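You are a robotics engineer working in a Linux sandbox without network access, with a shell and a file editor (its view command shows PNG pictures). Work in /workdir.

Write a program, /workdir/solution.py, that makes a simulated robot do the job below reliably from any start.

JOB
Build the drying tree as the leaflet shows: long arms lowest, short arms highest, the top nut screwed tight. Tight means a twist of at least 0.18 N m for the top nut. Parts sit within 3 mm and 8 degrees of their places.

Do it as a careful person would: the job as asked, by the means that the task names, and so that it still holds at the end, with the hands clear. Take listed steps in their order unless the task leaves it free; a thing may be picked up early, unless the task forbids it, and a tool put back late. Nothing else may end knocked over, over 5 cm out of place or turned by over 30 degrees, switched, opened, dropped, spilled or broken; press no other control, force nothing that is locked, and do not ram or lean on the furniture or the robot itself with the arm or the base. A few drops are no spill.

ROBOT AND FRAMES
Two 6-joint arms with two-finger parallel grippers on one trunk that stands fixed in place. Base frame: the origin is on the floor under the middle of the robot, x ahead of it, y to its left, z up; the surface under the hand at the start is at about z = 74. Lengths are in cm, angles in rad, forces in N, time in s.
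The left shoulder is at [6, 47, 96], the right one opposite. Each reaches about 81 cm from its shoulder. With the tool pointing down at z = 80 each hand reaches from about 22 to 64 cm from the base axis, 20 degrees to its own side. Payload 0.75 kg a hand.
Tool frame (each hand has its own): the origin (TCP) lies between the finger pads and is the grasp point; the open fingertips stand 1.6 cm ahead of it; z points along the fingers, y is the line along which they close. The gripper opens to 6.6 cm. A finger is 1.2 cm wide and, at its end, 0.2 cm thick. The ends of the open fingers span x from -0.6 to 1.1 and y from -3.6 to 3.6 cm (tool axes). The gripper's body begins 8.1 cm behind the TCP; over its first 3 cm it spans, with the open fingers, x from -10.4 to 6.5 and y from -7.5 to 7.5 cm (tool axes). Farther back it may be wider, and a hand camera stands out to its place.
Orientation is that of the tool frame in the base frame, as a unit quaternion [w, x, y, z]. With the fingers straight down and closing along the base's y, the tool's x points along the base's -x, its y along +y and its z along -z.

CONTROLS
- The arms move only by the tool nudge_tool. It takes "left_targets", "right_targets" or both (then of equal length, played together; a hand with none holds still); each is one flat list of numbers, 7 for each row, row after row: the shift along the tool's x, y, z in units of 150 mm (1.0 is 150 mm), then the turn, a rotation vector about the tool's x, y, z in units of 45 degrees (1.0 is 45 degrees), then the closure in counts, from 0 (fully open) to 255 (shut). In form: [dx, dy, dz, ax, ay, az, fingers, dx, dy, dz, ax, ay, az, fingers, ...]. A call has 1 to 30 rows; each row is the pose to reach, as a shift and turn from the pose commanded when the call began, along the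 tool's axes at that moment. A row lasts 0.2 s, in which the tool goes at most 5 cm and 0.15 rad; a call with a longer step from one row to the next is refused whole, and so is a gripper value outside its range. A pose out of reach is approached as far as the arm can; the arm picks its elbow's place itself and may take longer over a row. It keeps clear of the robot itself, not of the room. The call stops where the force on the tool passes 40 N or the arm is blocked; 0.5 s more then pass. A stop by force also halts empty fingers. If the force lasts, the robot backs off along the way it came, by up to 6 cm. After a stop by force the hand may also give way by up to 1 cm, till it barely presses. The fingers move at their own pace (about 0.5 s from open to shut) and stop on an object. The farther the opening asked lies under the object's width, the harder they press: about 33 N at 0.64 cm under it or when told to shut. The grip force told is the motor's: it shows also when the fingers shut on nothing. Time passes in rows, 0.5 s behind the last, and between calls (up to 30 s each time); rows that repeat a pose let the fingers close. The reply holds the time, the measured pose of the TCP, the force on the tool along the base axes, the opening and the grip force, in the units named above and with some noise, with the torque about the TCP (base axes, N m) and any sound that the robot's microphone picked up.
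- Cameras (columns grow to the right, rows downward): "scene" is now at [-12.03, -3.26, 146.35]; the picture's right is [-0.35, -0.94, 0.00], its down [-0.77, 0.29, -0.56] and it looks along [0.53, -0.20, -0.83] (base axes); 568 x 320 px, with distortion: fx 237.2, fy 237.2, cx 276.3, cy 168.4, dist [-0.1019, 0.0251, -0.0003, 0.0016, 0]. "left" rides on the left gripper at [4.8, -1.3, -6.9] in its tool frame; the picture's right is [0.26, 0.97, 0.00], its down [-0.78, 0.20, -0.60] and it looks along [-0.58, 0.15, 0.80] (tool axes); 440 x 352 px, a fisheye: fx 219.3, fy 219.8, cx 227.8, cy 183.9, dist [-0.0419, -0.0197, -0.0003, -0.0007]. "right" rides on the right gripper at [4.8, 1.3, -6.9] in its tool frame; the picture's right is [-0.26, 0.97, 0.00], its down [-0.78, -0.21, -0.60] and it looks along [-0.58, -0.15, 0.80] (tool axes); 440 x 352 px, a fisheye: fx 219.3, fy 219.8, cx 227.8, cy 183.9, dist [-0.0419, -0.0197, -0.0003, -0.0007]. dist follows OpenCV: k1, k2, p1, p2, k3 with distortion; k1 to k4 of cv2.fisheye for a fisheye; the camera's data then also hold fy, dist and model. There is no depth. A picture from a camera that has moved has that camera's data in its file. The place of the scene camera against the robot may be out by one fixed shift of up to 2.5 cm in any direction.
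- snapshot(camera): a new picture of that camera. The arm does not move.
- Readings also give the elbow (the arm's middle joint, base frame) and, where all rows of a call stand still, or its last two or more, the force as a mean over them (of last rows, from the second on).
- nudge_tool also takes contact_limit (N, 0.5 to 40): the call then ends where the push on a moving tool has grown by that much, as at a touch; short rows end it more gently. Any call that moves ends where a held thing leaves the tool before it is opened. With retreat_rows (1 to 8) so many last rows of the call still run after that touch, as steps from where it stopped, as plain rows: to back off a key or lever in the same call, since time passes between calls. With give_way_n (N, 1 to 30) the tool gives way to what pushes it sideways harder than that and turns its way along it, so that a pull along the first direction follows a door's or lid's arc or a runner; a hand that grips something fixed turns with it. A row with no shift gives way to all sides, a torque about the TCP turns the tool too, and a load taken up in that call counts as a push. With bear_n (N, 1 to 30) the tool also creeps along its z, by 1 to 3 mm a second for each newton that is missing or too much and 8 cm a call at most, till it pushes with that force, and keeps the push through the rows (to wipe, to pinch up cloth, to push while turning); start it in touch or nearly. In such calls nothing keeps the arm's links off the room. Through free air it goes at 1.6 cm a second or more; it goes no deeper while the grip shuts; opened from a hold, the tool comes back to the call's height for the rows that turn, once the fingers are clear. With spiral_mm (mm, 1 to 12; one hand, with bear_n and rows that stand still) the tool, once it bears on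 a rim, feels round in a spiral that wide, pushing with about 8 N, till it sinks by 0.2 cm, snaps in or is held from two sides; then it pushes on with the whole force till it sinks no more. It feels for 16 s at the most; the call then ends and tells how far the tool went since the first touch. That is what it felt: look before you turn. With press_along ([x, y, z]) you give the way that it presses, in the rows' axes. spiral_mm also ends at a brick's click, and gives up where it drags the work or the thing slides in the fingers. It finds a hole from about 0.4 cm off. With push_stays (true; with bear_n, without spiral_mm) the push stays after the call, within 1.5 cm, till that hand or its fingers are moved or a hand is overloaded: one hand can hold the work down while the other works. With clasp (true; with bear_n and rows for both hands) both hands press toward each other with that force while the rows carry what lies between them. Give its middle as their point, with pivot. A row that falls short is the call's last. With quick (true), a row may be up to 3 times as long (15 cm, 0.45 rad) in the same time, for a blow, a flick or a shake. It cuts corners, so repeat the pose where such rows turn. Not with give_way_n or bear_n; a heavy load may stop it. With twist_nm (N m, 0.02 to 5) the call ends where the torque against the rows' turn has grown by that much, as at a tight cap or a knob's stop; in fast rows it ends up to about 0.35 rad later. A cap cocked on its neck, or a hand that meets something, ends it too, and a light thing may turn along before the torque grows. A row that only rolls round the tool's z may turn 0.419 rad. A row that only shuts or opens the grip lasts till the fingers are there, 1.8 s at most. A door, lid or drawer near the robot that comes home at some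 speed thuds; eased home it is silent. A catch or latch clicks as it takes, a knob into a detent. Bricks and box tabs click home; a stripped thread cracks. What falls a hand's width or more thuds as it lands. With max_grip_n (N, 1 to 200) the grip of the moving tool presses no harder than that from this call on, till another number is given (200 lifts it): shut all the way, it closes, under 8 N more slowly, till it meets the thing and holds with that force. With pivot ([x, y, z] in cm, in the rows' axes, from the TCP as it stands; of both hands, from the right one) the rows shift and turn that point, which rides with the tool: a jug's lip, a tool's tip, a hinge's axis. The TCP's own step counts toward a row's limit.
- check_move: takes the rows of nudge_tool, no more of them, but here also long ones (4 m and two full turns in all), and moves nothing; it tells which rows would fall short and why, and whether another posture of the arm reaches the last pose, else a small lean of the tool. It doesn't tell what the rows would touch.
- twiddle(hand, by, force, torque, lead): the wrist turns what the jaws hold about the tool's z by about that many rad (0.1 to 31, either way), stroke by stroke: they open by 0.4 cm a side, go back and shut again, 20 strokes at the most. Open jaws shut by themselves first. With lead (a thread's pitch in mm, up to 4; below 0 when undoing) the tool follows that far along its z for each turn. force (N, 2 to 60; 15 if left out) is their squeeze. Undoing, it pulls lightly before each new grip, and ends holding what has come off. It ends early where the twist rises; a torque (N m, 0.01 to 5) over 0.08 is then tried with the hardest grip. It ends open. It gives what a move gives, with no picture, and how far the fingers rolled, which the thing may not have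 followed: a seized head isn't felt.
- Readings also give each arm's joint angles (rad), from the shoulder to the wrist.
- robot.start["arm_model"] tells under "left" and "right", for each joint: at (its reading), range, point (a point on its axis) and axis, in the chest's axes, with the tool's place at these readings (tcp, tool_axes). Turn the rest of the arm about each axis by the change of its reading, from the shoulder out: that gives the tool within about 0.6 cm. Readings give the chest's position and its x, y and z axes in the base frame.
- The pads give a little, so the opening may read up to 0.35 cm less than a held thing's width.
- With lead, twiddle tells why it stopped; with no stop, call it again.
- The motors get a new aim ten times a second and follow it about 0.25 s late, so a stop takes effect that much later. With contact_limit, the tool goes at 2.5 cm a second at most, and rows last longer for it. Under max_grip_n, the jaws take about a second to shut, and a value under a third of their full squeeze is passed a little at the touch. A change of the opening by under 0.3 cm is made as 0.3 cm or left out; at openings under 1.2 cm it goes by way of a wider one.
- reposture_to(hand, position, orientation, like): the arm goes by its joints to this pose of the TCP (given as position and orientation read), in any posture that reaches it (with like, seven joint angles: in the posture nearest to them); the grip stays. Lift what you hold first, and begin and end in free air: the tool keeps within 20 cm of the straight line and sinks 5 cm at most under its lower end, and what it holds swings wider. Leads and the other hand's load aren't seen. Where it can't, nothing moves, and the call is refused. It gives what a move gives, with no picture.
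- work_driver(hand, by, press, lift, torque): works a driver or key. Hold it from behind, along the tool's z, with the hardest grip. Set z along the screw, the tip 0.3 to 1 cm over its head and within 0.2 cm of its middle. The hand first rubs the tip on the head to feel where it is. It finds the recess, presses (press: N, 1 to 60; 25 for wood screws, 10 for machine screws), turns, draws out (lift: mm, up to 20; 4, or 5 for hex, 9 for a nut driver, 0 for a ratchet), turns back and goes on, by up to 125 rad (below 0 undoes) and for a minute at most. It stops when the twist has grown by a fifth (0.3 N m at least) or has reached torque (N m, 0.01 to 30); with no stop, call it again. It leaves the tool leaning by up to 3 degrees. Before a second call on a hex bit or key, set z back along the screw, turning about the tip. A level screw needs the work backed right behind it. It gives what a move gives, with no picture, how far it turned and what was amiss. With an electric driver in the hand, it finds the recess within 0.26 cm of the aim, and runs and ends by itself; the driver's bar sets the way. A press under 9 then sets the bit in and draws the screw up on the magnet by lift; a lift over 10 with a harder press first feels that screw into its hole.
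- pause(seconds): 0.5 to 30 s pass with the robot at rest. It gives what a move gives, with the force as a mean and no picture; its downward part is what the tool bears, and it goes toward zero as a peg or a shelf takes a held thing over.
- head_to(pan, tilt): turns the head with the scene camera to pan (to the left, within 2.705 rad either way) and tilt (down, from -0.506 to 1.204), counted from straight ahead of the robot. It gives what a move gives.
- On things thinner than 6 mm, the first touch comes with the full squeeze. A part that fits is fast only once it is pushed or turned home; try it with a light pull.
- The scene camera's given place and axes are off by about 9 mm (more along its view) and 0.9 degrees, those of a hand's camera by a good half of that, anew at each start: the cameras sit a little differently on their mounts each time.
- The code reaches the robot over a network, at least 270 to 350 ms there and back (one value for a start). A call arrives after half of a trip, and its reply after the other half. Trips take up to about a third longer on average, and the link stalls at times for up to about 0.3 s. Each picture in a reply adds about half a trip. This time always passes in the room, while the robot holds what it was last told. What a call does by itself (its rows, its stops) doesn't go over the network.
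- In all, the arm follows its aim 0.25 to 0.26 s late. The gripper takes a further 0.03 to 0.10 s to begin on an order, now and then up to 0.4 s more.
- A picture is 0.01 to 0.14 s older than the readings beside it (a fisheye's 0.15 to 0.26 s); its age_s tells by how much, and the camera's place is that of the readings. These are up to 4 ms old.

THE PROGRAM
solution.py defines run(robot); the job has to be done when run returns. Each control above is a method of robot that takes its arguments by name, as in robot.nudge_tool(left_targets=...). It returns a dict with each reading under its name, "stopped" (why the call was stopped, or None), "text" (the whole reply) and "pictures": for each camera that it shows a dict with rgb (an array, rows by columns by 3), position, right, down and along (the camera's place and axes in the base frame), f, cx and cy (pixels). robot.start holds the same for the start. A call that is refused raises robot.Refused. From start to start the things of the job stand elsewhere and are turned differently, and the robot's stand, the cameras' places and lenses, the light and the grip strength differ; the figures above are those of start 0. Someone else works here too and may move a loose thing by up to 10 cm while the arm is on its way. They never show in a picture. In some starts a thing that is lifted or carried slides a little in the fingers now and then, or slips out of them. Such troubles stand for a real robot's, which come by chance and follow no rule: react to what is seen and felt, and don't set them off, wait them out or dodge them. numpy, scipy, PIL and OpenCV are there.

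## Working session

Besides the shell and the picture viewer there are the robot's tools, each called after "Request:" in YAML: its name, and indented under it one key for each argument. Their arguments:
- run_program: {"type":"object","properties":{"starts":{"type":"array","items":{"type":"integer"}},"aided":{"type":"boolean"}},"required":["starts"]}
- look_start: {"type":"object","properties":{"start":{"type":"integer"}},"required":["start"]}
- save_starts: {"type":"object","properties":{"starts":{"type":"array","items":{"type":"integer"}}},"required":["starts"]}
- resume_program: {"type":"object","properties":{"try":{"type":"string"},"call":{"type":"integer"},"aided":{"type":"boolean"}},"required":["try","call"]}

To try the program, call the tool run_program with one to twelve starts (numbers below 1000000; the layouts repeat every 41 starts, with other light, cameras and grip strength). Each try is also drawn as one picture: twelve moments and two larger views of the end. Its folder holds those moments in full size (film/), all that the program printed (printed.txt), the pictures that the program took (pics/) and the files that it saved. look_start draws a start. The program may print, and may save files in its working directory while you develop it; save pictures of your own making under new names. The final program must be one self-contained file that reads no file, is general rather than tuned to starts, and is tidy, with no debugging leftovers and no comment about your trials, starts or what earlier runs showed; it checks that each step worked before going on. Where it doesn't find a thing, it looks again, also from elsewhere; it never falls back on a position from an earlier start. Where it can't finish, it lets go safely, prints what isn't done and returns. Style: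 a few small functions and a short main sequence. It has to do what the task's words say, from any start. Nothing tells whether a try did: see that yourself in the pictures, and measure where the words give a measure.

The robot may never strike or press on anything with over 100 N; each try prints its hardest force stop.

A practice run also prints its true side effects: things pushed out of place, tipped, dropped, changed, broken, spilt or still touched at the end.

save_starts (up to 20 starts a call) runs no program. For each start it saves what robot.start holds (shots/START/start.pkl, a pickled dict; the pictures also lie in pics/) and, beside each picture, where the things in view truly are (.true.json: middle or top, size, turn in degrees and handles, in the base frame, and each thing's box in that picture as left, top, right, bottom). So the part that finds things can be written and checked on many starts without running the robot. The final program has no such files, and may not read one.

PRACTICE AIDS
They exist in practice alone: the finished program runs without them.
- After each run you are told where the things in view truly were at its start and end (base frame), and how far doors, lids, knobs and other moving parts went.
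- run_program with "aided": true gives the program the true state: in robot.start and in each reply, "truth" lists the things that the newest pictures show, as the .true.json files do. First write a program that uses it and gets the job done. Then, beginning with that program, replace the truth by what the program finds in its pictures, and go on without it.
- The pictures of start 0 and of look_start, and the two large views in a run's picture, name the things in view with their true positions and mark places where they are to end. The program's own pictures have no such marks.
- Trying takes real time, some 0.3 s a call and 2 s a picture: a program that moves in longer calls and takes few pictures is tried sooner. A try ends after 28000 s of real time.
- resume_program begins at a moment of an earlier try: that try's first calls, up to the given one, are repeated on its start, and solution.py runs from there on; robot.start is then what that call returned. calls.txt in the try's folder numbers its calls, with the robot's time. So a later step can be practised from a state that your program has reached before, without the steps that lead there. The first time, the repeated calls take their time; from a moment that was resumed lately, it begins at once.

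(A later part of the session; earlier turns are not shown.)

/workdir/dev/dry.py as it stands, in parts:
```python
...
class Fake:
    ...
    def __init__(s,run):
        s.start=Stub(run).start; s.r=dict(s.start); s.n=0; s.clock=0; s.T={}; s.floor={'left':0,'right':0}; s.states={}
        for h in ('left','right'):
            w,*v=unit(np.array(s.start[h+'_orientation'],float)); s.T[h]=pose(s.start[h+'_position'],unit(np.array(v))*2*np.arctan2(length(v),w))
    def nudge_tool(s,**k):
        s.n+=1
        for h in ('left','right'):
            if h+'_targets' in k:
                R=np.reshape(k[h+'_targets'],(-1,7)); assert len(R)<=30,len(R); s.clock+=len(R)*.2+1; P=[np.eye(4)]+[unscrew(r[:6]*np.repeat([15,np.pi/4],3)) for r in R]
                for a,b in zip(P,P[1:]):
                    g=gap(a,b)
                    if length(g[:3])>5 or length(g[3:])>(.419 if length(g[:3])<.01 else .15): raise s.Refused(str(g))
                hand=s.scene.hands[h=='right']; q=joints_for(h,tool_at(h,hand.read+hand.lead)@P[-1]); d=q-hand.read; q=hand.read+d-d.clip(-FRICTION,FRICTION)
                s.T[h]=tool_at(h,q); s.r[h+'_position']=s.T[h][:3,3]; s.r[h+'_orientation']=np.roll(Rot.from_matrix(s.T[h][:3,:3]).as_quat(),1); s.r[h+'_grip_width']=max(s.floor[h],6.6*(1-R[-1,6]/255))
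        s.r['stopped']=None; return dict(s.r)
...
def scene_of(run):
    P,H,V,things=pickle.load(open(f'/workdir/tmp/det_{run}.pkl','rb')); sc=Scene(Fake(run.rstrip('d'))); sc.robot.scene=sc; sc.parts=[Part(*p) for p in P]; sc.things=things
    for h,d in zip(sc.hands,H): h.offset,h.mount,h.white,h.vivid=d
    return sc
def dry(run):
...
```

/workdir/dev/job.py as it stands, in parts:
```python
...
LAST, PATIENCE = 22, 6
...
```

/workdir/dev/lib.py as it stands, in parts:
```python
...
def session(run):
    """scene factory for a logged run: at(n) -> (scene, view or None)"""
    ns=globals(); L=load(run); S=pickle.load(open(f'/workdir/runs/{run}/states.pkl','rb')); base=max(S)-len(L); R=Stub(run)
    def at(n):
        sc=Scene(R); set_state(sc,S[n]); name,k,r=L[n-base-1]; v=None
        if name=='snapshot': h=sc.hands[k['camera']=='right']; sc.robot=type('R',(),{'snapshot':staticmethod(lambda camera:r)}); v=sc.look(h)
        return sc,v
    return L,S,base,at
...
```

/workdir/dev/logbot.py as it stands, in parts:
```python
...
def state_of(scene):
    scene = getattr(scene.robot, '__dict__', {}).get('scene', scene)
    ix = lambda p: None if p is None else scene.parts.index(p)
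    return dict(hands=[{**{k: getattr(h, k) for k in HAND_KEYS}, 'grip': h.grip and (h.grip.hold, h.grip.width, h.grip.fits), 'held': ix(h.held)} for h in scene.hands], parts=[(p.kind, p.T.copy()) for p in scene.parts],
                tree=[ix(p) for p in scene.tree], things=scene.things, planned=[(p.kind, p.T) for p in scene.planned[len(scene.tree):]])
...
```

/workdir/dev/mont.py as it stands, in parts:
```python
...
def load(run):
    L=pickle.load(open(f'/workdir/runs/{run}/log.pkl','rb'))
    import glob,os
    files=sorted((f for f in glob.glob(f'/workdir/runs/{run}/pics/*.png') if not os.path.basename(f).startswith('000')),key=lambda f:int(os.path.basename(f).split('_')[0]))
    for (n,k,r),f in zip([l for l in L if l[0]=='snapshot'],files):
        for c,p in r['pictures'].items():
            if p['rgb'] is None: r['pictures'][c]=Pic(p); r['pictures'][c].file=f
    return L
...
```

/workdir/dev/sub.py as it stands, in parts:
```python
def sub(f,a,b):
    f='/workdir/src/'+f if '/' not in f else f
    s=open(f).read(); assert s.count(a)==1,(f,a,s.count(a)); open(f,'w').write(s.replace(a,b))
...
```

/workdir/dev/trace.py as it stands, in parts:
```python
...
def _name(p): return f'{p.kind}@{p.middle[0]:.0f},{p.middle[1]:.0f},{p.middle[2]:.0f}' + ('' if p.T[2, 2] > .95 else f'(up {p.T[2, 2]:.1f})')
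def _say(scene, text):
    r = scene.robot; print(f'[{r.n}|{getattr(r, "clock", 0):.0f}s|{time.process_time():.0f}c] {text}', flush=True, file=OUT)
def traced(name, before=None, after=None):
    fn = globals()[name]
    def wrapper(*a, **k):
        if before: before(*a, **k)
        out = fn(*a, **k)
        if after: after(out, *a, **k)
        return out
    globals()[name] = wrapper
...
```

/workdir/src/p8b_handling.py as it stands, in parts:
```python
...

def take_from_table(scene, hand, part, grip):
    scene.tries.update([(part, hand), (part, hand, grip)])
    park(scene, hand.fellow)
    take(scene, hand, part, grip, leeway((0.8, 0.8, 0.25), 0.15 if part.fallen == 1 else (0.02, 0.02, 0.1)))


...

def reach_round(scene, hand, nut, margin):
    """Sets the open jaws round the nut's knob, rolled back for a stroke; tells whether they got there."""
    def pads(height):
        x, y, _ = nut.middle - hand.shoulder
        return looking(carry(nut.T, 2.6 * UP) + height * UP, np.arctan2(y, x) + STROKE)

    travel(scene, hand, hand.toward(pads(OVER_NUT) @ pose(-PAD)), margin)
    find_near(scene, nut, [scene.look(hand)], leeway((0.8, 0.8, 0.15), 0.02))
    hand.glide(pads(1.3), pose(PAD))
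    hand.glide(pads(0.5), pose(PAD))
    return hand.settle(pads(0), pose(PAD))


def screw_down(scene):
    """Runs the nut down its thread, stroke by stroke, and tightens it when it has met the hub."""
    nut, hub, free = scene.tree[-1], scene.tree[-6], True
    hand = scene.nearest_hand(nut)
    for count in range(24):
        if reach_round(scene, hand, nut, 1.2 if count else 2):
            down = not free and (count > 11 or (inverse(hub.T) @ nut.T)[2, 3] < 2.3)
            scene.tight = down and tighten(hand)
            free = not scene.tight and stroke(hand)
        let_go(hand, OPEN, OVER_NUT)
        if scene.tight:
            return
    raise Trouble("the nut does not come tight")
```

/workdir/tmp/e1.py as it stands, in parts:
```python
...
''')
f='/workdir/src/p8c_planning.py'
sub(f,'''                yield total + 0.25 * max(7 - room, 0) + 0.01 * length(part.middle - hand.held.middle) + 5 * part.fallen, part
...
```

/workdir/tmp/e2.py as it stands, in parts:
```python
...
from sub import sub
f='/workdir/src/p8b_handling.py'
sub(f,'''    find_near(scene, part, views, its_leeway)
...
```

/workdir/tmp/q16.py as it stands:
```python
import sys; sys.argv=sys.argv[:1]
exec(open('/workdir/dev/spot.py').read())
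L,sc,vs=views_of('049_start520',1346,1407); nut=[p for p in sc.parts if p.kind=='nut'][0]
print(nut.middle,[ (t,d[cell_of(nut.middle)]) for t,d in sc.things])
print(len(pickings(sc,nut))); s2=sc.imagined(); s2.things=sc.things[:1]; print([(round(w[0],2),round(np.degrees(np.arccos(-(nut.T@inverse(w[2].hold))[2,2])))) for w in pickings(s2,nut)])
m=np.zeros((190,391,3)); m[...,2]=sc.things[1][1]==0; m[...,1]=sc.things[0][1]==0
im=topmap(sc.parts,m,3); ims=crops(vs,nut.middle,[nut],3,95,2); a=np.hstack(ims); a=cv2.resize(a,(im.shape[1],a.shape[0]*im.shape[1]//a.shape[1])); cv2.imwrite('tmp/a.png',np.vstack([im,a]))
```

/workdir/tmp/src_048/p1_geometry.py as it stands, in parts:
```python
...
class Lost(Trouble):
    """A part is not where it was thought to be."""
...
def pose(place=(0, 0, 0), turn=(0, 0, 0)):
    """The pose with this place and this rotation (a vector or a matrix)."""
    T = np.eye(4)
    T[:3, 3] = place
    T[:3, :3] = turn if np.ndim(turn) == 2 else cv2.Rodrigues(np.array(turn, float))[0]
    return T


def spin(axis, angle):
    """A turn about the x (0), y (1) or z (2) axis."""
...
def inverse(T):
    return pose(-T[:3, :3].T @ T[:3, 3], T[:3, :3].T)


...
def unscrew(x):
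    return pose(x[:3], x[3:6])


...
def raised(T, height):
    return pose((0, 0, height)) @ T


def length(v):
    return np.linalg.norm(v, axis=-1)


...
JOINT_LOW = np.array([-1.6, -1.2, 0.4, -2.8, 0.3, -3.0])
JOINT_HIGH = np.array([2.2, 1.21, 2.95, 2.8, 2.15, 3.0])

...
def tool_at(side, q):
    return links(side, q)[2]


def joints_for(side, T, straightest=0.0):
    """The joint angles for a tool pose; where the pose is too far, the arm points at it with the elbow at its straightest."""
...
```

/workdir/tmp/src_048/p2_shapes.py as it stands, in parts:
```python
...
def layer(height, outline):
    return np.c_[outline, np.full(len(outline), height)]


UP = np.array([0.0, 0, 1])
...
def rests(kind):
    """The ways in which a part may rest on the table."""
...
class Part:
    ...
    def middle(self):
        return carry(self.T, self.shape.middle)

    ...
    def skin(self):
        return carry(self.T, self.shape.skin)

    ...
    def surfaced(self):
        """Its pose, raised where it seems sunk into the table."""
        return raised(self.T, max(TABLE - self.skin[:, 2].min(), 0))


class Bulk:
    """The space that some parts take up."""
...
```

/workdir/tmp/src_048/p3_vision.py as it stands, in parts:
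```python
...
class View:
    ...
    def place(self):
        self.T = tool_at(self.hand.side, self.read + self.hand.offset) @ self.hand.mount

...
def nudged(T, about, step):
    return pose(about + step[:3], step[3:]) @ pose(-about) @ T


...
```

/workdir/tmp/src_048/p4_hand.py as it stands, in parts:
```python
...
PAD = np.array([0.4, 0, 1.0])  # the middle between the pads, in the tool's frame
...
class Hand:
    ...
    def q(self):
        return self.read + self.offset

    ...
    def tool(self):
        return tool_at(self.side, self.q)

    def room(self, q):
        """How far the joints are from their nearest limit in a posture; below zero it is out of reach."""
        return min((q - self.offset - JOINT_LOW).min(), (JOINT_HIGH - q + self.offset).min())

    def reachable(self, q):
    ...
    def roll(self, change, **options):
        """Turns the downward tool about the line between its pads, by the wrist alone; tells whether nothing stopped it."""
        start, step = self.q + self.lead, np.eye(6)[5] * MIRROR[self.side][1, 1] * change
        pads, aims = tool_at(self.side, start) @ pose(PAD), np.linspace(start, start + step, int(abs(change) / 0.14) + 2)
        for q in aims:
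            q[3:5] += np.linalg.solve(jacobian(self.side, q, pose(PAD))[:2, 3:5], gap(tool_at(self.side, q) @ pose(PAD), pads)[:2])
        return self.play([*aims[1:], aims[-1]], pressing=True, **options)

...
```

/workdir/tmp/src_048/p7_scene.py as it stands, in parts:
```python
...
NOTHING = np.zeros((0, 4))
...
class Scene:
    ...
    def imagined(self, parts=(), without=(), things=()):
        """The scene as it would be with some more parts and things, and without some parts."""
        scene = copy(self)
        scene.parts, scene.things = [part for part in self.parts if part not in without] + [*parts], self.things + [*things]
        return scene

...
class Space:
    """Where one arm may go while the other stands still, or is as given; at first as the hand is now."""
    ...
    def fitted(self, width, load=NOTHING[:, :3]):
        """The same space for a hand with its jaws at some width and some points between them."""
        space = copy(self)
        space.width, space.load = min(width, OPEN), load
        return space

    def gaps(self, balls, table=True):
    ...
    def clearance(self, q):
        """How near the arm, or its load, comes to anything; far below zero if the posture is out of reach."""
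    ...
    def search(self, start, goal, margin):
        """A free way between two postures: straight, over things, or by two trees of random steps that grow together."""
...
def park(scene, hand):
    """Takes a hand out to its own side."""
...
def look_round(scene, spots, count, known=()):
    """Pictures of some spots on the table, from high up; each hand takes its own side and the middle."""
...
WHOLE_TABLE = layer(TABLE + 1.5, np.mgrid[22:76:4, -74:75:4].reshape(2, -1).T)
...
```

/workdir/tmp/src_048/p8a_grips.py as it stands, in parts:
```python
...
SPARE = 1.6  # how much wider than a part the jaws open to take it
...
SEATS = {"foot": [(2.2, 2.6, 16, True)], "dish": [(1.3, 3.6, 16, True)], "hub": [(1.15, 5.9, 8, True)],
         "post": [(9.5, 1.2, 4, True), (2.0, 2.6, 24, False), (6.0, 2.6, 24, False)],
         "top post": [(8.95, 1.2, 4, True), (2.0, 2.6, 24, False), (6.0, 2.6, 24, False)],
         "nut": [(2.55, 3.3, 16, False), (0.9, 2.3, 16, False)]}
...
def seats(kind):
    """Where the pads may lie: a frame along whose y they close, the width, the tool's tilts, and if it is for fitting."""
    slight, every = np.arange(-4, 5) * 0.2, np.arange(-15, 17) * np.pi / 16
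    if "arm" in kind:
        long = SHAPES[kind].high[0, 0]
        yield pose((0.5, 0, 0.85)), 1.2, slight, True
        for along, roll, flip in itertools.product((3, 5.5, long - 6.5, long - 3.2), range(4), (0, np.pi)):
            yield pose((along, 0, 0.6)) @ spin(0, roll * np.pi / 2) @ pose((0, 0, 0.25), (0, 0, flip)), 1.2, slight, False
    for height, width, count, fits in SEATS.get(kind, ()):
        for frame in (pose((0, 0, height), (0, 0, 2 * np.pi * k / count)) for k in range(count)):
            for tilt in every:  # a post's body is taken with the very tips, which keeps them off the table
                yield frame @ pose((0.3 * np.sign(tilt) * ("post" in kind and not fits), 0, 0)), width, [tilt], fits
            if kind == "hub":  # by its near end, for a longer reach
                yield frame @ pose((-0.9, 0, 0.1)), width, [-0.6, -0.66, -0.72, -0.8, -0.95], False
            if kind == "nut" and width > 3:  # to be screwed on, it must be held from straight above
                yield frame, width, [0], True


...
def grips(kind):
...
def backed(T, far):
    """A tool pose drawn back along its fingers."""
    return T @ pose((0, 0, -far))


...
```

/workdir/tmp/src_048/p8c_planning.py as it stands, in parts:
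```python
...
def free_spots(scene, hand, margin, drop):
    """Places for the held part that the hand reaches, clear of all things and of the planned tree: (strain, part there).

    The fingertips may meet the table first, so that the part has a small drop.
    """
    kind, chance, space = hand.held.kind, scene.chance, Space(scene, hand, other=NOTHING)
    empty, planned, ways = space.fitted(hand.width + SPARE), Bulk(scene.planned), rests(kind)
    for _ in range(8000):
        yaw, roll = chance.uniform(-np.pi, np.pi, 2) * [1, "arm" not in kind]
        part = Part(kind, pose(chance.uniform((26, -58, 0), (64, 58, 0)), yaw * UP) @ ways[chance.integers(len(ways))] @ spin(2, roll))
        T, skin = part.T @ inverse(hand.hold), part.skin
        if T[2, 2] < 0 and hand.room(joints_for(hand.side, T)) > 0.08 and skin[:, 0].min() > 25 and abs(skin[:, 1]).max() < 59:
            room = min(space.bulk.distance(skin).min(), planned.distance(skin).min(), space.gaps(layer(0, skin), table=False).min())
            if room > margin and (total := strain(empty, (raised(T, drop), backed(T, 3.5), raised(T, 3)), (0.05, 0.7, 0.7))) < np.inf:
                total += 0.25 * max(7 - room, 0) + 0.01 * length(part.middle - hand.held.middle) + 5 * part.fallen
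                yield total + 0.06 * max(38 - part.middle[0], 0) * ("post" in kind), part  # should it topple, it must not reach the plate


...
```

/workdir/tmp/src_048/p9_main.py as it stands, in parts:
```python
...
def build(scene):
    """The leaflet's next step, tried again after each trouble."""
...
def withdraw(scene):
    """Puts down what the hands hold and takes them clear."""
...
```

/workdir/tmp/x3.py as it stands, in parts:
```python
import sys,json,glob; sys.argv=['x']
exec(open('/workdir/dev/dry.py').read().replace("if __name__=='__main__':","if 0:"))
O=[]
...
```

```bash
cd /workdir && cp -r src tmp/src_049 && cat > tmp/e3.py <<'EOF'
import sys; sys.path.insert(0,'/workdir/dev')
from sub import sub
sub('/workdir/src/p4_hand.py','''        return min((q - self.offset - JOINT_LOW).min(), (JOINT_HIGH - q + self.offset).min())
''','''        ahead = q[1] + q[2] / 2 - 0.15  # the wrist has to stay ahead of the shoulder's upright axis
        return min((q - self.offset - JOINT_LOW).min(), (JOINT_HIGH - q + self.offset).min(), ahead)
''')
sub('/workdir/src/p8b_handling.py','1.2 if count else 2','0.8 if count else 2')
sub('/workdir/src/p8a_grips.py','''    for height, width, count, fits in SEATS''','''    if kind == "nut":  # end to end, for when it lies on its side
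        for side in (-1, 1):
            yield pose(1.85 * UP) @ spin(0, side * np.pi / 2), 3.7, every, False
    for height, width, count, fits in SEATS''')
sub('/workdir/src/p8c_planning.py','''                yield total + 0.06 * max(38 - part.middle[0], 0) * ("post" in kind), part  # should it topple, it must not reach the plate
''','''                yield total + 0.06 * max(abs(part.middle[0] - 45) - 7, 0) * kind.endswith(("post", "nut")), part
''')
sub('/workdir/src/p8c_planning.py','''so that the part has a small drop.
''','''so that the part has a small drop. What can roll is kept from the front and the back.
''')
EOF
python3 tmp/e3.py; python3 tmp/q16.py; cat > tmp/q18.py <<'EOF'
import os,pickle,numpy as np
np.set_printoptions(suppress=True,linewidth=200,precision=2)
A=[]
for run in sorted(os.listdir('runs')):
    if run[:3] in('046','048','049') and '504' not in run:
        L=pickle.load(open(f'runs/{run}/log.pkl','rb')); J=np.array([[r[s+'_joint angles'][0],*r[s+'_position']] for _,_,r in L if 'left_joint angles' in r for s in('left','right')]); A.append(np.r_[J.min(0),J.max(0)])
A=np.array(A)
for k,n in enumerate('q0min xmin ymin zmin q0max xmax ymax zmax'.split()): s=np.sort(A[:,k]); print(n,s[:8] if k<4 else s[-8:],np.median(s))
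EOF
python3 tmp/q18.py
```

```text
[75.63 39.94 75.3 ] [(76.0, np.float64(36.800000000000004)), (104.0, np.float64(4.0))]
0
[]
q0min [-1.15 -1.01 -1.   -0.96 -0.94 -0.91 -0.9  -0.88] -0.806
xmin [-14.19  -2.77  -1.54  -1.38   6.38   8.18   8.26   8.95] 16.785
ymin [-77.43 -72.36 -71.08 -70.58 -68.91 -68.21 -68.12 -68.06] -67.935
zmin [75.03 75.31 75.37 75.38 75.41 75.46 75.49 75.5 ] 75.545
q0max [1.6  1.62 1.62 1.63 1.63 1.76 1.79 1.99] 1.4649999999999999
xmax [69.41 69.9  70.48 70.49 72.05 72.6  73.26 74.56] 67.1
ymax [71.85 71.87 71.88 71.92 71.96 72.04 73.04 75.19] 71.75
zmax [143.02 143.47 147.42 149.68 150.05 154.85 157.79 164.04] 135.425
```

```bash
cd /workdir && sed -i 's/JOINT_HIGH = np.array(\[2.2, /JOINT_HIGH = np.array([1.7, /' src/p1_geometry.py && cat > tmp/q19.py <<'EOF'
exec(open('/workdir/dev/lib.py').read())
L,S,base,at=session('049_start520'); sc=at(1594)[0]; nut=[p for p in sc.parts if p.kind=='nut'][0]; h=sc.hands[0]
print(nut.T)
s2=sc.imagined(); s2.things=sc.things[:1]
for g in grips('nut'):
    T=nut.surfaced@inverse(g.hold); qs=[joints_for('left',X) for X in (T,backed(T,4.5),raised(T,3))]
    if T[2,2]<-.2 and h.room(qs[0])>-.2: print(g.width,round(np.degrees(np.arccos(-T[2,2]))),f'roll {np.degrees(np.arcsin(T[2,1])):.0f} camz {T[2,0]:.1f}',qs[0],np.array([h.room(q) for q in qs]),*[np.array([Space(s,h,[nut],NOTHING).fitted(g.width+SPARE).clearance(q) for q in qs]) for s in (s2,sc)])
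EOF
python3 tmp/q19.py | grep -v "camz -" | head -30
```

```text
[[-0.22 -0.82 -0.52 76.9 ]
 [ 0.1  -0.55  0.83 38.56]
 [-0.97  0.13  0.21 74.82]
 [ 0.    0.    0.    1.  ]]
3.7 13 roll -12 camz 0.1 [ 0.16  1.37  0.2  -0.2   1.66 -2.43] [-0.2 -0.2 -0.2] [-9. -9. -9.] [-9. -9. -9.]
3.7 19 roll -12 camz 0.3 [ 0.2   1.38  0.2  -0.33  1.52 -2.39] [-0.2 -0.2 -0.2] [-9. -9. -9.] [-9. -9. -9.]
3.7 29 roll -12 camz 0.4 [ 0.24  1.41  0.2  -0.47  1.37 -2.33] [-0.2 -0.2 -0.2] [-9. -9. -9.] [-9. -9. -9.]
3.7 61 roll -12 camz 0.8 [ 0.32  1.36  0.58 -1.19  0.91 -1.73] [-0.15  0.02 -0.07] [-9.   -1.69 -9.  ] [-9.   -1.69 -9.  ]
3.7 72 roll -12 camz 0.9 [ 0.34  1.37  0.7  -1.54  0.9  -1.4 ] [-0.16 -0.01 -0.07] [-9.  -5.4 -9. ] [-9.  -5.4 -9. ]
3.7 14 roll 12 camz 0.1 [ 0.12  1.38  0.2  -0.08  1.8   0.69] [-0.2 -0.2 -0.2] [-9. -9. -9.] [-9. -9. -9.]
3.7 22 roll 12 camz 0.3 [0.08 1.39 0.2  0.04 1.94 0.69] [-0.2 -0.2 -0.2] [-9. -9. -9.] [-9. -9. -9.]
3.7 32 roll 12 camz 0.5 [0.05 1.41 0.2  0.16 2.08 0.71] [-0.2 -0.2 -0.2] [-9. -9. -9.] [-9. -9. -9.]
3.3 13 roll 7 camz 0.2 [0.02 1.37 0.2  0.22 1.57 2.2 ] [-0.2 -0.2 -0.2] [-9. -9. -9.] [-9. -9. -9.]
3.3 23 roll 7 camz 0.4 [-0.03  1.39  0.2   0.39  1.46  2.14] [-0.2 -0.2 -0.2] [-9. -9. -9.] [-9. -9. -9.]
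3.3 31 roll 29 camz 0.1 [-0.04  1.4   0.2   0.44  1.84  2.31] [-0.2 -0.2 -0.2] [-9. -9. -9.] [-9. -9. -9.]
3.3 76 roll 76 camz 0.0 [-0.02  1.16  1.22  2.43  0.66  2.05] [0.05 0.17 0.13] [-3.79 -2.68 -0.79] [-3.79 -2.68 -1.7 ]
3.3 76 roll 76 camz 0.1 [0.05 1.14 1.28 2.9  0.62 1.68] [-0.16 -0.18 -0.15] [-9. -9. -9.] [-9. -9. -9.]
3.3 77 roll 76 camz 0.1 [ 0.14  1.14  1.28 -2.91  0.64  1.31] [-0.05 -0.07 -0.04] [-9. -9. -9.] [-9. -9. -9.]
3.3 78 roll 76 camz 0.1 [ 0.22  1.19  1.2  -2.48  0.71  0.98] [0.02 0.14 0.1 ] [-4.41 -3.51 -1.41] [-4.41 -3.51 -1.41]
3.3 58 roll 58 camz 0.0 [ 0.2   1.08  1.12 -1.64  0.37  0.31] [0.03 0.07 0.03] [-1.07  1.33  1.93] [-1.07  1.33  1.08]
3.3 59 roll 58 camz 0.1 [ 0.27  1.17  0.94 -1.36  0.62  0.06] [0.04 0.19 0.11] [-1.08  1.27  1.92] [-1.08  1.27  1.92]
3.3 61 roll 58 camz 0.2 [ 0.32  1.35  0.6  -1.2   0.91 -0.15] [-0.14  0.04 -0.05] [-9.    1.12 -9.  ] [-9.    1.12 -9.  ]
3.3 37 roll 36 camz 0.1 [ 0.22  1.34  0.37 -0.5   0.98 -0.74] [-0.14  0.11 -0.07] [-9.    3.12 -9.  ] [-9.   2.5 -9. ]
3.3 15 roll 15 camz 0.0 [ 0.15  1.37  0.2  -0.17  1.38 -0.9 ] [-0.2 -0.2 -0.2] [-9. -9. -9.] [-9. -9. -9.]
3.3 19 roll 15 camz 0.2 [ 0.19  1.38  0.2  -0.33  1.52 -0.83] [-0.2 -0.2 -0.2] [-9. -9. -9.] [-9. -9. -9.]
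3.3 28 roll 15 camz 0.4 [ 0.23  1.4   0.2  -0.47  1.65 -0.79] [-0.2 -0.2 -0.2] [-9. -9. -9.] [-9. -9. -9.]
3.3 8 roll -7 camz 0.0 [ 0.07  1.37  0.2   0.07  1.69 -0.9 ] [-0.2 -0.2 -0.2] [-9. -9. -9.] [-9. -9. -9.]
3.3 14 roll -7 camz 0.2 [ 0.12  1.37  0.2  -0.08  1.81 -0.88] [-0.2 -0.2 -0.2] [-9. -9. -9.] [-9. -9. -9.]
3.3 25 roll -7 camz 0.4 [ 0.16  1.39  0.2  -0.22  1.92 -0.88] [-0.2 -0.2 -0.2] [-9. -9. -9.] [-9. -9. -9.]
3.3 30 roll -29 camz 0.0 [ 0.01  1.4   0.2   0.31  1.96 -0.83] [-0.2 -0.2 -0.2] [-9. -9. -9.] [-9. -9. -9.]
```

```bash
cd /workdir && cp tmp/src_049/p8a_grips.py src/; free -m; ls tmp/det_*.pkl | sed 's/tmp.det_//; s/.pkl//' | tr '\n' ' '; cat dev/dsum.sh; python3 - <<'EOF'
import pickle
s=pickle.load(open('/workdir/runs/049_start504/start.pkl','rb')); m=s['arm_model']['left']
print([j['range'] for j in m['joints']] if 'joints' in m else m)
EOF
```

```text
               total        used        free      shared  buff/cache   available
Mem:            3984         413        3195          13         658        3570
Swap:              0           0           0
010_start12 010_start17 010_start2 010_start3 010_start37 010_start40 031_start0 031_start1 031_start17 031_start2 031_start3 031_start4 031_start5 031_start6 034_start11 034_start12 034_start13 034_start14 034_start15 034_start16 034_start17 034_start18 036_start19 036_start19d 036_start20 036_start20d 036_start22 036_start22d 036_start23 036_start23d 036_start24 036_start24d 036_start25 036_start25d 037_start19 037_start21 037_start26 037_start27 037_start28 037_start37 037_start40 038_start30 038_start36 039_start120 039_start121 039_start83 039_start84 039_start85 039_start89 039_start90 039_start91 039_start92 039_start99 040_start64 045_start206 045_start227 045_start233 045_start234 045_start245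 045_start248 045_start250 045_start264 045_start273 045_start275 046_start210 046_start210d 046_start222 046_start224 046_start248 046_start250 046_start255 046_start264 046_start273 046_start64 046_start64d #!/bin/bash
for f in "$@"; do echo "$(basename $f): $(tail -1 $f) takes $(grep -c '  take' $f) hand $(grep -c 'handover True' $f)/$(grep -c 'handover' $f) put $(grep -c '  put' $f) trouble $(grep -c TROUBLE $f) clear $(grep -c '!!' $f) left $(grep -c 'lined up left' $f) $(grep -o 'site.*' $f | head -1)"; grep TROUBLE $f | head -2; done
{'at': [0.86568, 0.05603, 0.0, 1.4378, 0.00209, 1.66976, 0.86219], 'range': [[-3.05433, 3.05433], [-1.81514, 1.22173], [0.0, 0.0], [0.03491, 3.10669], [-3.05433, 3.05433], [-1.8326, 2.19911], [-3.05433, 3.05433]], 'point': [[6.0, 47.0, -4.8], [6.0, 47.0, 0.0], [6.0, 47.0, 0.0], [10.94, 41.19, 29.62], [23.86, 26.01, 31.16], [30.33, 18.41, 31.93], [30.16, 18.58, 21.46]], 'axis': [[0.0, 0.0, -1.0], [0.7616, 0.6481, 0.0], [0.0, 0.0, 0.0], [0.7616, 0.6481, 0.0], [-0.6462, 0.7593, -0.0769], [0.7617, 0.648, -0.002], [0.0158, -0.0154, 0.9998]], 'slides': [False, False, False, False, False, False, False], 'tcp': [30.02, 18.72, 11.96], 'tool_axes': [[-0.9999, 0.0028, 0.015], [0.0031, 0.9999, 0.0153], [-0.015, 0.0154, -0.9998]]}
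```

```bash
cd /workdir && cat > tmp/q20.py <<'EOF'
import os,pickle,re
for run in sorted(os.listdir('runs')):
    if run[:3] in('038','040','048','049') and run not in('038_start30','040_start64'):
        n=int(re.search(r'\[(\d+)\|.*surveyed',open(f'runs/{run}/trace.txt').read()).group(1)); st=pickle.load(open(f'runs/{run}/states.pkl','rb'))[n]
        pickle.dump((st['parts'],[(h['offset'],h['mount'],h['white'],h['vivid']) for h in st['hands']],None,st['things']),open(f'tmp/det_{run}.pkl','wb'))
EOF
python3 tmp/q20.py; cat > dev/fuzz.py <<'EOF'
"""fuzz.py SEED: a dry run with noise, drops and moved things"""
import sys; SEED=int(sys.argv[1]); sys.argv=sys.argv[:1]
exec(open('/workdir/dev/dry.py').read())
RUNS={int(r[9:])%41:r for r in sorted(os.listdir('/workdir/runs')) if r[:3] in('038','040','046','048','049')}
RUN=RUNS[SEED%41]; rng=np.random.default_rng(SEED); sc=scene_of(RUN); sc.chance=np.random.default_rng(SEED+1); print('=====',RUN)
other=scene_of(RUNS[rng.integers(41)])
if SEED%2:
    for h,o in zip(sc.hands,other.hands): h.offset=o.offset
RUN=f'fuzz{SEED}'
for p in sc.parts: p.T=nudged(p.T,p.middle,rng.normal(0,(.1,.1,.08,0,0,.01)))
W=dict(someone=rng.integers(1,9) if rng.random()<.7 else rng.integers(1,35),drop=None,hidden=[],tree=np.zeros(6),takes=0)
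def somewhere(part,base,far,how):
    sp=Space(sc,sc.hands[0],[part],NOTHING); sp.bulk=Bulk([p for p in sc.parts if p is not part])
    for k in range(3000):
        d=rng.normal(0,1,2); d*=(far*rng.uniform(.2,1)+k*.004)/length(d); new=Part(part.kind,how()); new.T=pose((*(base+d-new.middle[:2]),0))@new.T
        if sp.gaps(layer(0,new.skin),table=False).min()>.3 and new.skin[:,0].min()>22 and abs(new.skin[:,1]).max()<66 and min(length(new.middle[:2]-h.shoulder[:2]) for h in sc.hands)<max(62,min(length(base-h.shoulder[:2]) for h in sc.hands)): return new.T
    return part.T
def find_near(s,p,views,lw):
    if len(views)>1 or p in s.tree: return
    if p in s.loose:
        W['takes']+=1
        if W['takes']==W['someone'] and not('arm' in p.kind and p.T[2,2]>.9):
            W['hidden'].append((p,somewhere(p,p.middle[:2],10,lambda:spin(2,rng.normal(0,.3))@p.T))); raise Lost(p,'was moved by someone')
    p.T=nudged(p.T,p.middle,rng.normal(0,(.12,.12,.1,.005,.005,.02)))
def check_hold(s,h,views):
    if len(views)==1 and getattr(h,'noisy',None) is not h.hold:
        h.hold=h.noisy=nudged(h.grip.hold,PAD,rng.normal(0,(.12,0,.1,0,.025,0))*(3 if rng.random()<.06 else 1)); h.held.T=h.tool@h.hold
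def measure_stem(s,h,base,place,views):
    new=rng.normal(0,(.12,.12,.08,.008,.008,.015))
    for p in s.tree[::-1]: p.T=nudged(p.T,s.tree[0].T[:3,3],new-W['tree'])
    W['tree']=new
def _taken(o,s,h,p,g):
    if p.kind!='foot' and rng.random()<.05: W['drop']=[h,p,rng.integers(1,4),p.middle[:2]]
traced('take_from_table',None,_taken)
_nudge=Fake.nudge_tool
def nudge(s,**k):
    side=next(h for h in('left','right') if h+'_targets' in k); h=sc.hands[side=='right']
    if W['drop'] and W['drop'][0] is h:
        W['drop'][2]-=1
        if W['drop'][2]==0:
            _,p,_,at=W['drop']; W['drop']=None; s.floor[side]=0; R=rests(p.kind)[:1] if p.kind in('hub','dish') else rests(p.kind); R=R[rng.integers(len(R))]
            W['hidden'].append((p,somewhere(p,at,10 if p.kind.endswith(('post','nut')) else 3,lambda:spin(2,rng.uniform(-3.2,3.2))@R)))
    T=tool_at(side,h.read+h.lead); Q=np.array([h.read]+[joints_for(side,T@unscrew(r[:6]*np.repeat([15,np.pi/4],3))) for r in np.reshape(k[side+'_targets'],(-1,7))])
    if abs(np.diff(Q,axis=0)).max()>.35 or (Q>[3.05,1.235,3.1,3.05,2.2,3.05]).any() or (Q<[-3.05,-1.8,.25,-3.05,.1,-3.05]).any(): print('   ?? joints',Q[0],Q[-1],abs(np.diff(Q,axis=0)).max(),[f.name for f in traceback.extract_stack()[-6:-1]])
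    r=_nudge(s,**k); q=joints_for(side,s.T[side])
    if abs(q-h.read).max()>.01:
        s.T[side]=tool_at(side,q+rng.normal(0,.002,6)); s.r[side+'_position']=s.T[side][:3,3]; s.r[side+'_orientation']=np.roll(Rot.from_matrix(s.T[side][:3,:3]).as_quat(),1)
    return dict(s.r)
Fake.nudge_tool=nudge
def look_again(s,place=None):
    if place is not None and len(spots:=WHOLE_TABLE[length(WHOLE_TABLE[:,:2]-place[:2])<15]): look_round(s,spots,5)
    else: look_round(s,WHOLE_TABLE,3)
    for p,T in W['hidden']:
        if p in s.parts: s.parts.remove(p)
        s.parts.append(Part(p.kind,T)); _say(s,f'  found {_name(s.parts[-1])}')
    W['hidden']=[]; return []
find_parts=lambda *a,**k:None
_stroke2=stroke; N=[0]
def stroke(h): _stroke2(h); N[0]+=1; return N[0]<4
def tighten(h): return True
def reach_nut(o,s,h,nut,m): nut.T=nut.T@pose((0,0,-.3))
traced('reach_round',None,reach_nut)
try:
    for h in sc.hands: park(sc,h)
    while not sc.tight: build(sc)
    withdraw(sc); _say(sc,'DONE')
except Exception as e: traceback.print_exc(limit=-4,file=sys.stdout); pickle.dump(state_of(sc),open(f'/workdir/tmp/fuzz/{SEED}.pkl','wb')); _say(sc,f'FAILED at {len(sc.tree)+1}: {type(e).__name__} {e}')
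EOF
cat > dev/fuzz.sh <<'EOF'
#!/bin/bash
# fuzz.sh FIRST LAST [JOBS]
cd /workdir; export OMP_NUM_THREADS=1 OPENBLAS_NUM_THREADS=1; mkdir -p tmp/fuzz
seq $1 $2 | xargs -P${3:-2} -I{} sh -c 'nice -n 19 timeout 1200 python3 dev/fuzz.py {} > tmp/fuzz/{}.txt 2>&1'
EOF
cat > dev/fsum.sh <<'EOF'
#!/bin/bash
cd /workdir/tmp/fuzz; F=$(for k in $(seq $1 $2); do [ -f $k.txt ] && echo $k.txt; done)
echo "done $(grep -l DONE $F | wc -l) of $(echo $F | wc -w)"; for f in $(grep -L DONE $F); do echo "$f $(tail -1 $f | cut -c1-150)"; done
grep -h TROUBLE $F | grep -v "Dropped\|someone" | sed -E 's/^\[[^]]*\] TROUBLE //; s/(left|right) //' | sort | uniq -c | sort -rn | cut -c1-170 | head -20; grep -E '^   (\?\?|!!)' $F | cut -c1-200 | head -${3:-10}
EOF
chmod +x dev/fuzz.sh dev/fsum.sh; timeout 570 dev/fuzz.sh 0 5; dev/fsum.sh 0 5
```

```text
done 5 of 6
3.txt [1162|2714s|124c] FAILED at 20: NoWay no hand can get at the short arm
      9 NoWay: no hand can get at the short arm  <build add_part fetch lift>
5.txt:   !! clearance 0.95 -0.1 -0.1 line_up
5.txt:   !! clearance 1.38 -9.0 -9.0 line_up
5.txt:   ?? joints [ 1.13  0.45  0.84 -0.08  1.55 -2.76] [ 1.17  0.81  0.2  -0.1   1.84 -2.76] 0.12619399218137106 ['line_up', 'travel', 'follow', 'follow', 'play']
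5.txt:   ?? joints [ 1.17  0.8   0.21 -0.1   1.83 -2.76] [ 1.16  0.67  0.49 -0.09  1.68 -2.74] 0.20163137395175637 ['<genexpr>', 'thread', 'glide', 'shift', 'play']
```

```bash
cd /workdir && wc -l src/*.py && cat dev/fuzz.sh dev/fsum.sh && tail -30 tmp/fuzz/3.txt | cut -c1-220
```

```text
   135 src/p1_geometry.py
   140 src/p2_shapes.py
   250 src/p3_vision.py
   192 src/p4_hand.py
    90 src/p5_calibrate.py
   244 src/p6_find.py
   309 src/p7_scene.py
   109 src/p8a_grips.py
   345 src/p8b_handling.py
   294 src/p8c_planning.py
   104 src/p9_main.py
  2212 total
#!/bin/bash
# fuzz.sh FIRST LAST [JOBS]
cd /workdir; export OMP_NUM_THREADS=1 OPENBLAS_NUM_THREADS=1; mkdir -p tmp/fuzz
seq $1 $2 | xargs -P${3:-2} -I{} sh -c 'nice -n 19 timeout 1200 python3 dev/fuzz.py {} > tmp/fuzz/{}.txt 2>&1'
#!/bin/bash
cd /workdir/tmp/fuzz; F=$(for k in $(seq $1 $2); do [ -f $k.txt ] && echo $k.txt; done)
echo "done $(grep -l DONE $F | wc -l) of $(echo $F | wc -w)"; for f in $(grep -L DONE $F); do echo "$f $(tail -1 $f | cut -c1-150)"; done
grep -h TROUBLE $F | grep -v "Dropped\|someone" | sed -E 's/^\[[^]]*\] TROUBLE //; s/(left|right) //' | sort | uniq -c | sort -rn | cut -c1-170 | head -20; grep -E '^   (\?\?|!!)' $F | cut -c1-200 | head -${3:-10}
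[990|2225s|100c] 20 short arm
[990|2225s|100c] TROUBLE NoWay: no hand can get at the short arm  <build add_part fetch lift>
[1012|2284s|103c] 20 short arm
[1012|2284s|103c] TROUBLE NoWay: no hand can get at the short arm  <build add_part fetch lift>
[1032|2344s|105c] 20 short arm
[1032|2344s|106c] TROUBLE NoWay: no hand can get at the short arm  <build add_part fetch lift>
[1050|2388s|108c] 20 short arm
[1050|2388s|108c] TROUBLE NoWay: no hand can get at the short arm  <build add_part fetch lift>
[1070|2445s|111c] 20 short arm
[1070|2445s|111c] TROUBLE NoWay: no hand can get at the short arm  <build add_part fetch lift>
[1088|2501s|113c] 20 short arm
[1088|2501s|114c] TROUBLE NoWay: no hand can get at the short arm  <build add_part fetch lift>
[1108|2559s|116c] 20 short arm
[1108|2559s|116c] TROUBLE NoWay: no hand can get at the short arm  <build add_part fetch lift>
[1127|2614s|119c] 20 short arm
[1127|2614s|119c] TROUBLE NoWay: no hand can get at the short arm  <build add_part fetch lift>
[1145|2666s|121c] 20 short arm
[1145|2666s|122c] TROUBLE NoWay: no hand can get at the short arm  <build add_part fetch lift>
[1162|2714s|124c] 20 short arm
Traceback (most recent call last):
  File "<string>", line 13, in wrapper
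  File "/workdir/src/p9_main.py", line 28, in add_part
    hand = fetch(scene, kind)
  File "/workdir/src/p8c_planning.py", line 208, in fetch
    lift(scene, liftings(scene, shut_in(scene, parts, scene.planned), work) or liftings(scene, parts, work), parts)
    ~~~~^^^^^^^^^^^^^^^^^^^^^^^^^^^^^^^^^^^^^^^^^^^^^^^^^^^^^^^^^^^^^^^^^^^^^^^^^^^^^^^^^^^^^^^^^^^^^^^^^^^^^^^^^^^
  File "/workdir/src/p8c_planning.py", line 125, in lift
    raise NoWay(f"no hand can get at the {parts[0].kind}")
NoWay: no hand can get at the short arm
[1162|2714s|124c] FAILED at 20: NoWay no hand can get at the short arm
```

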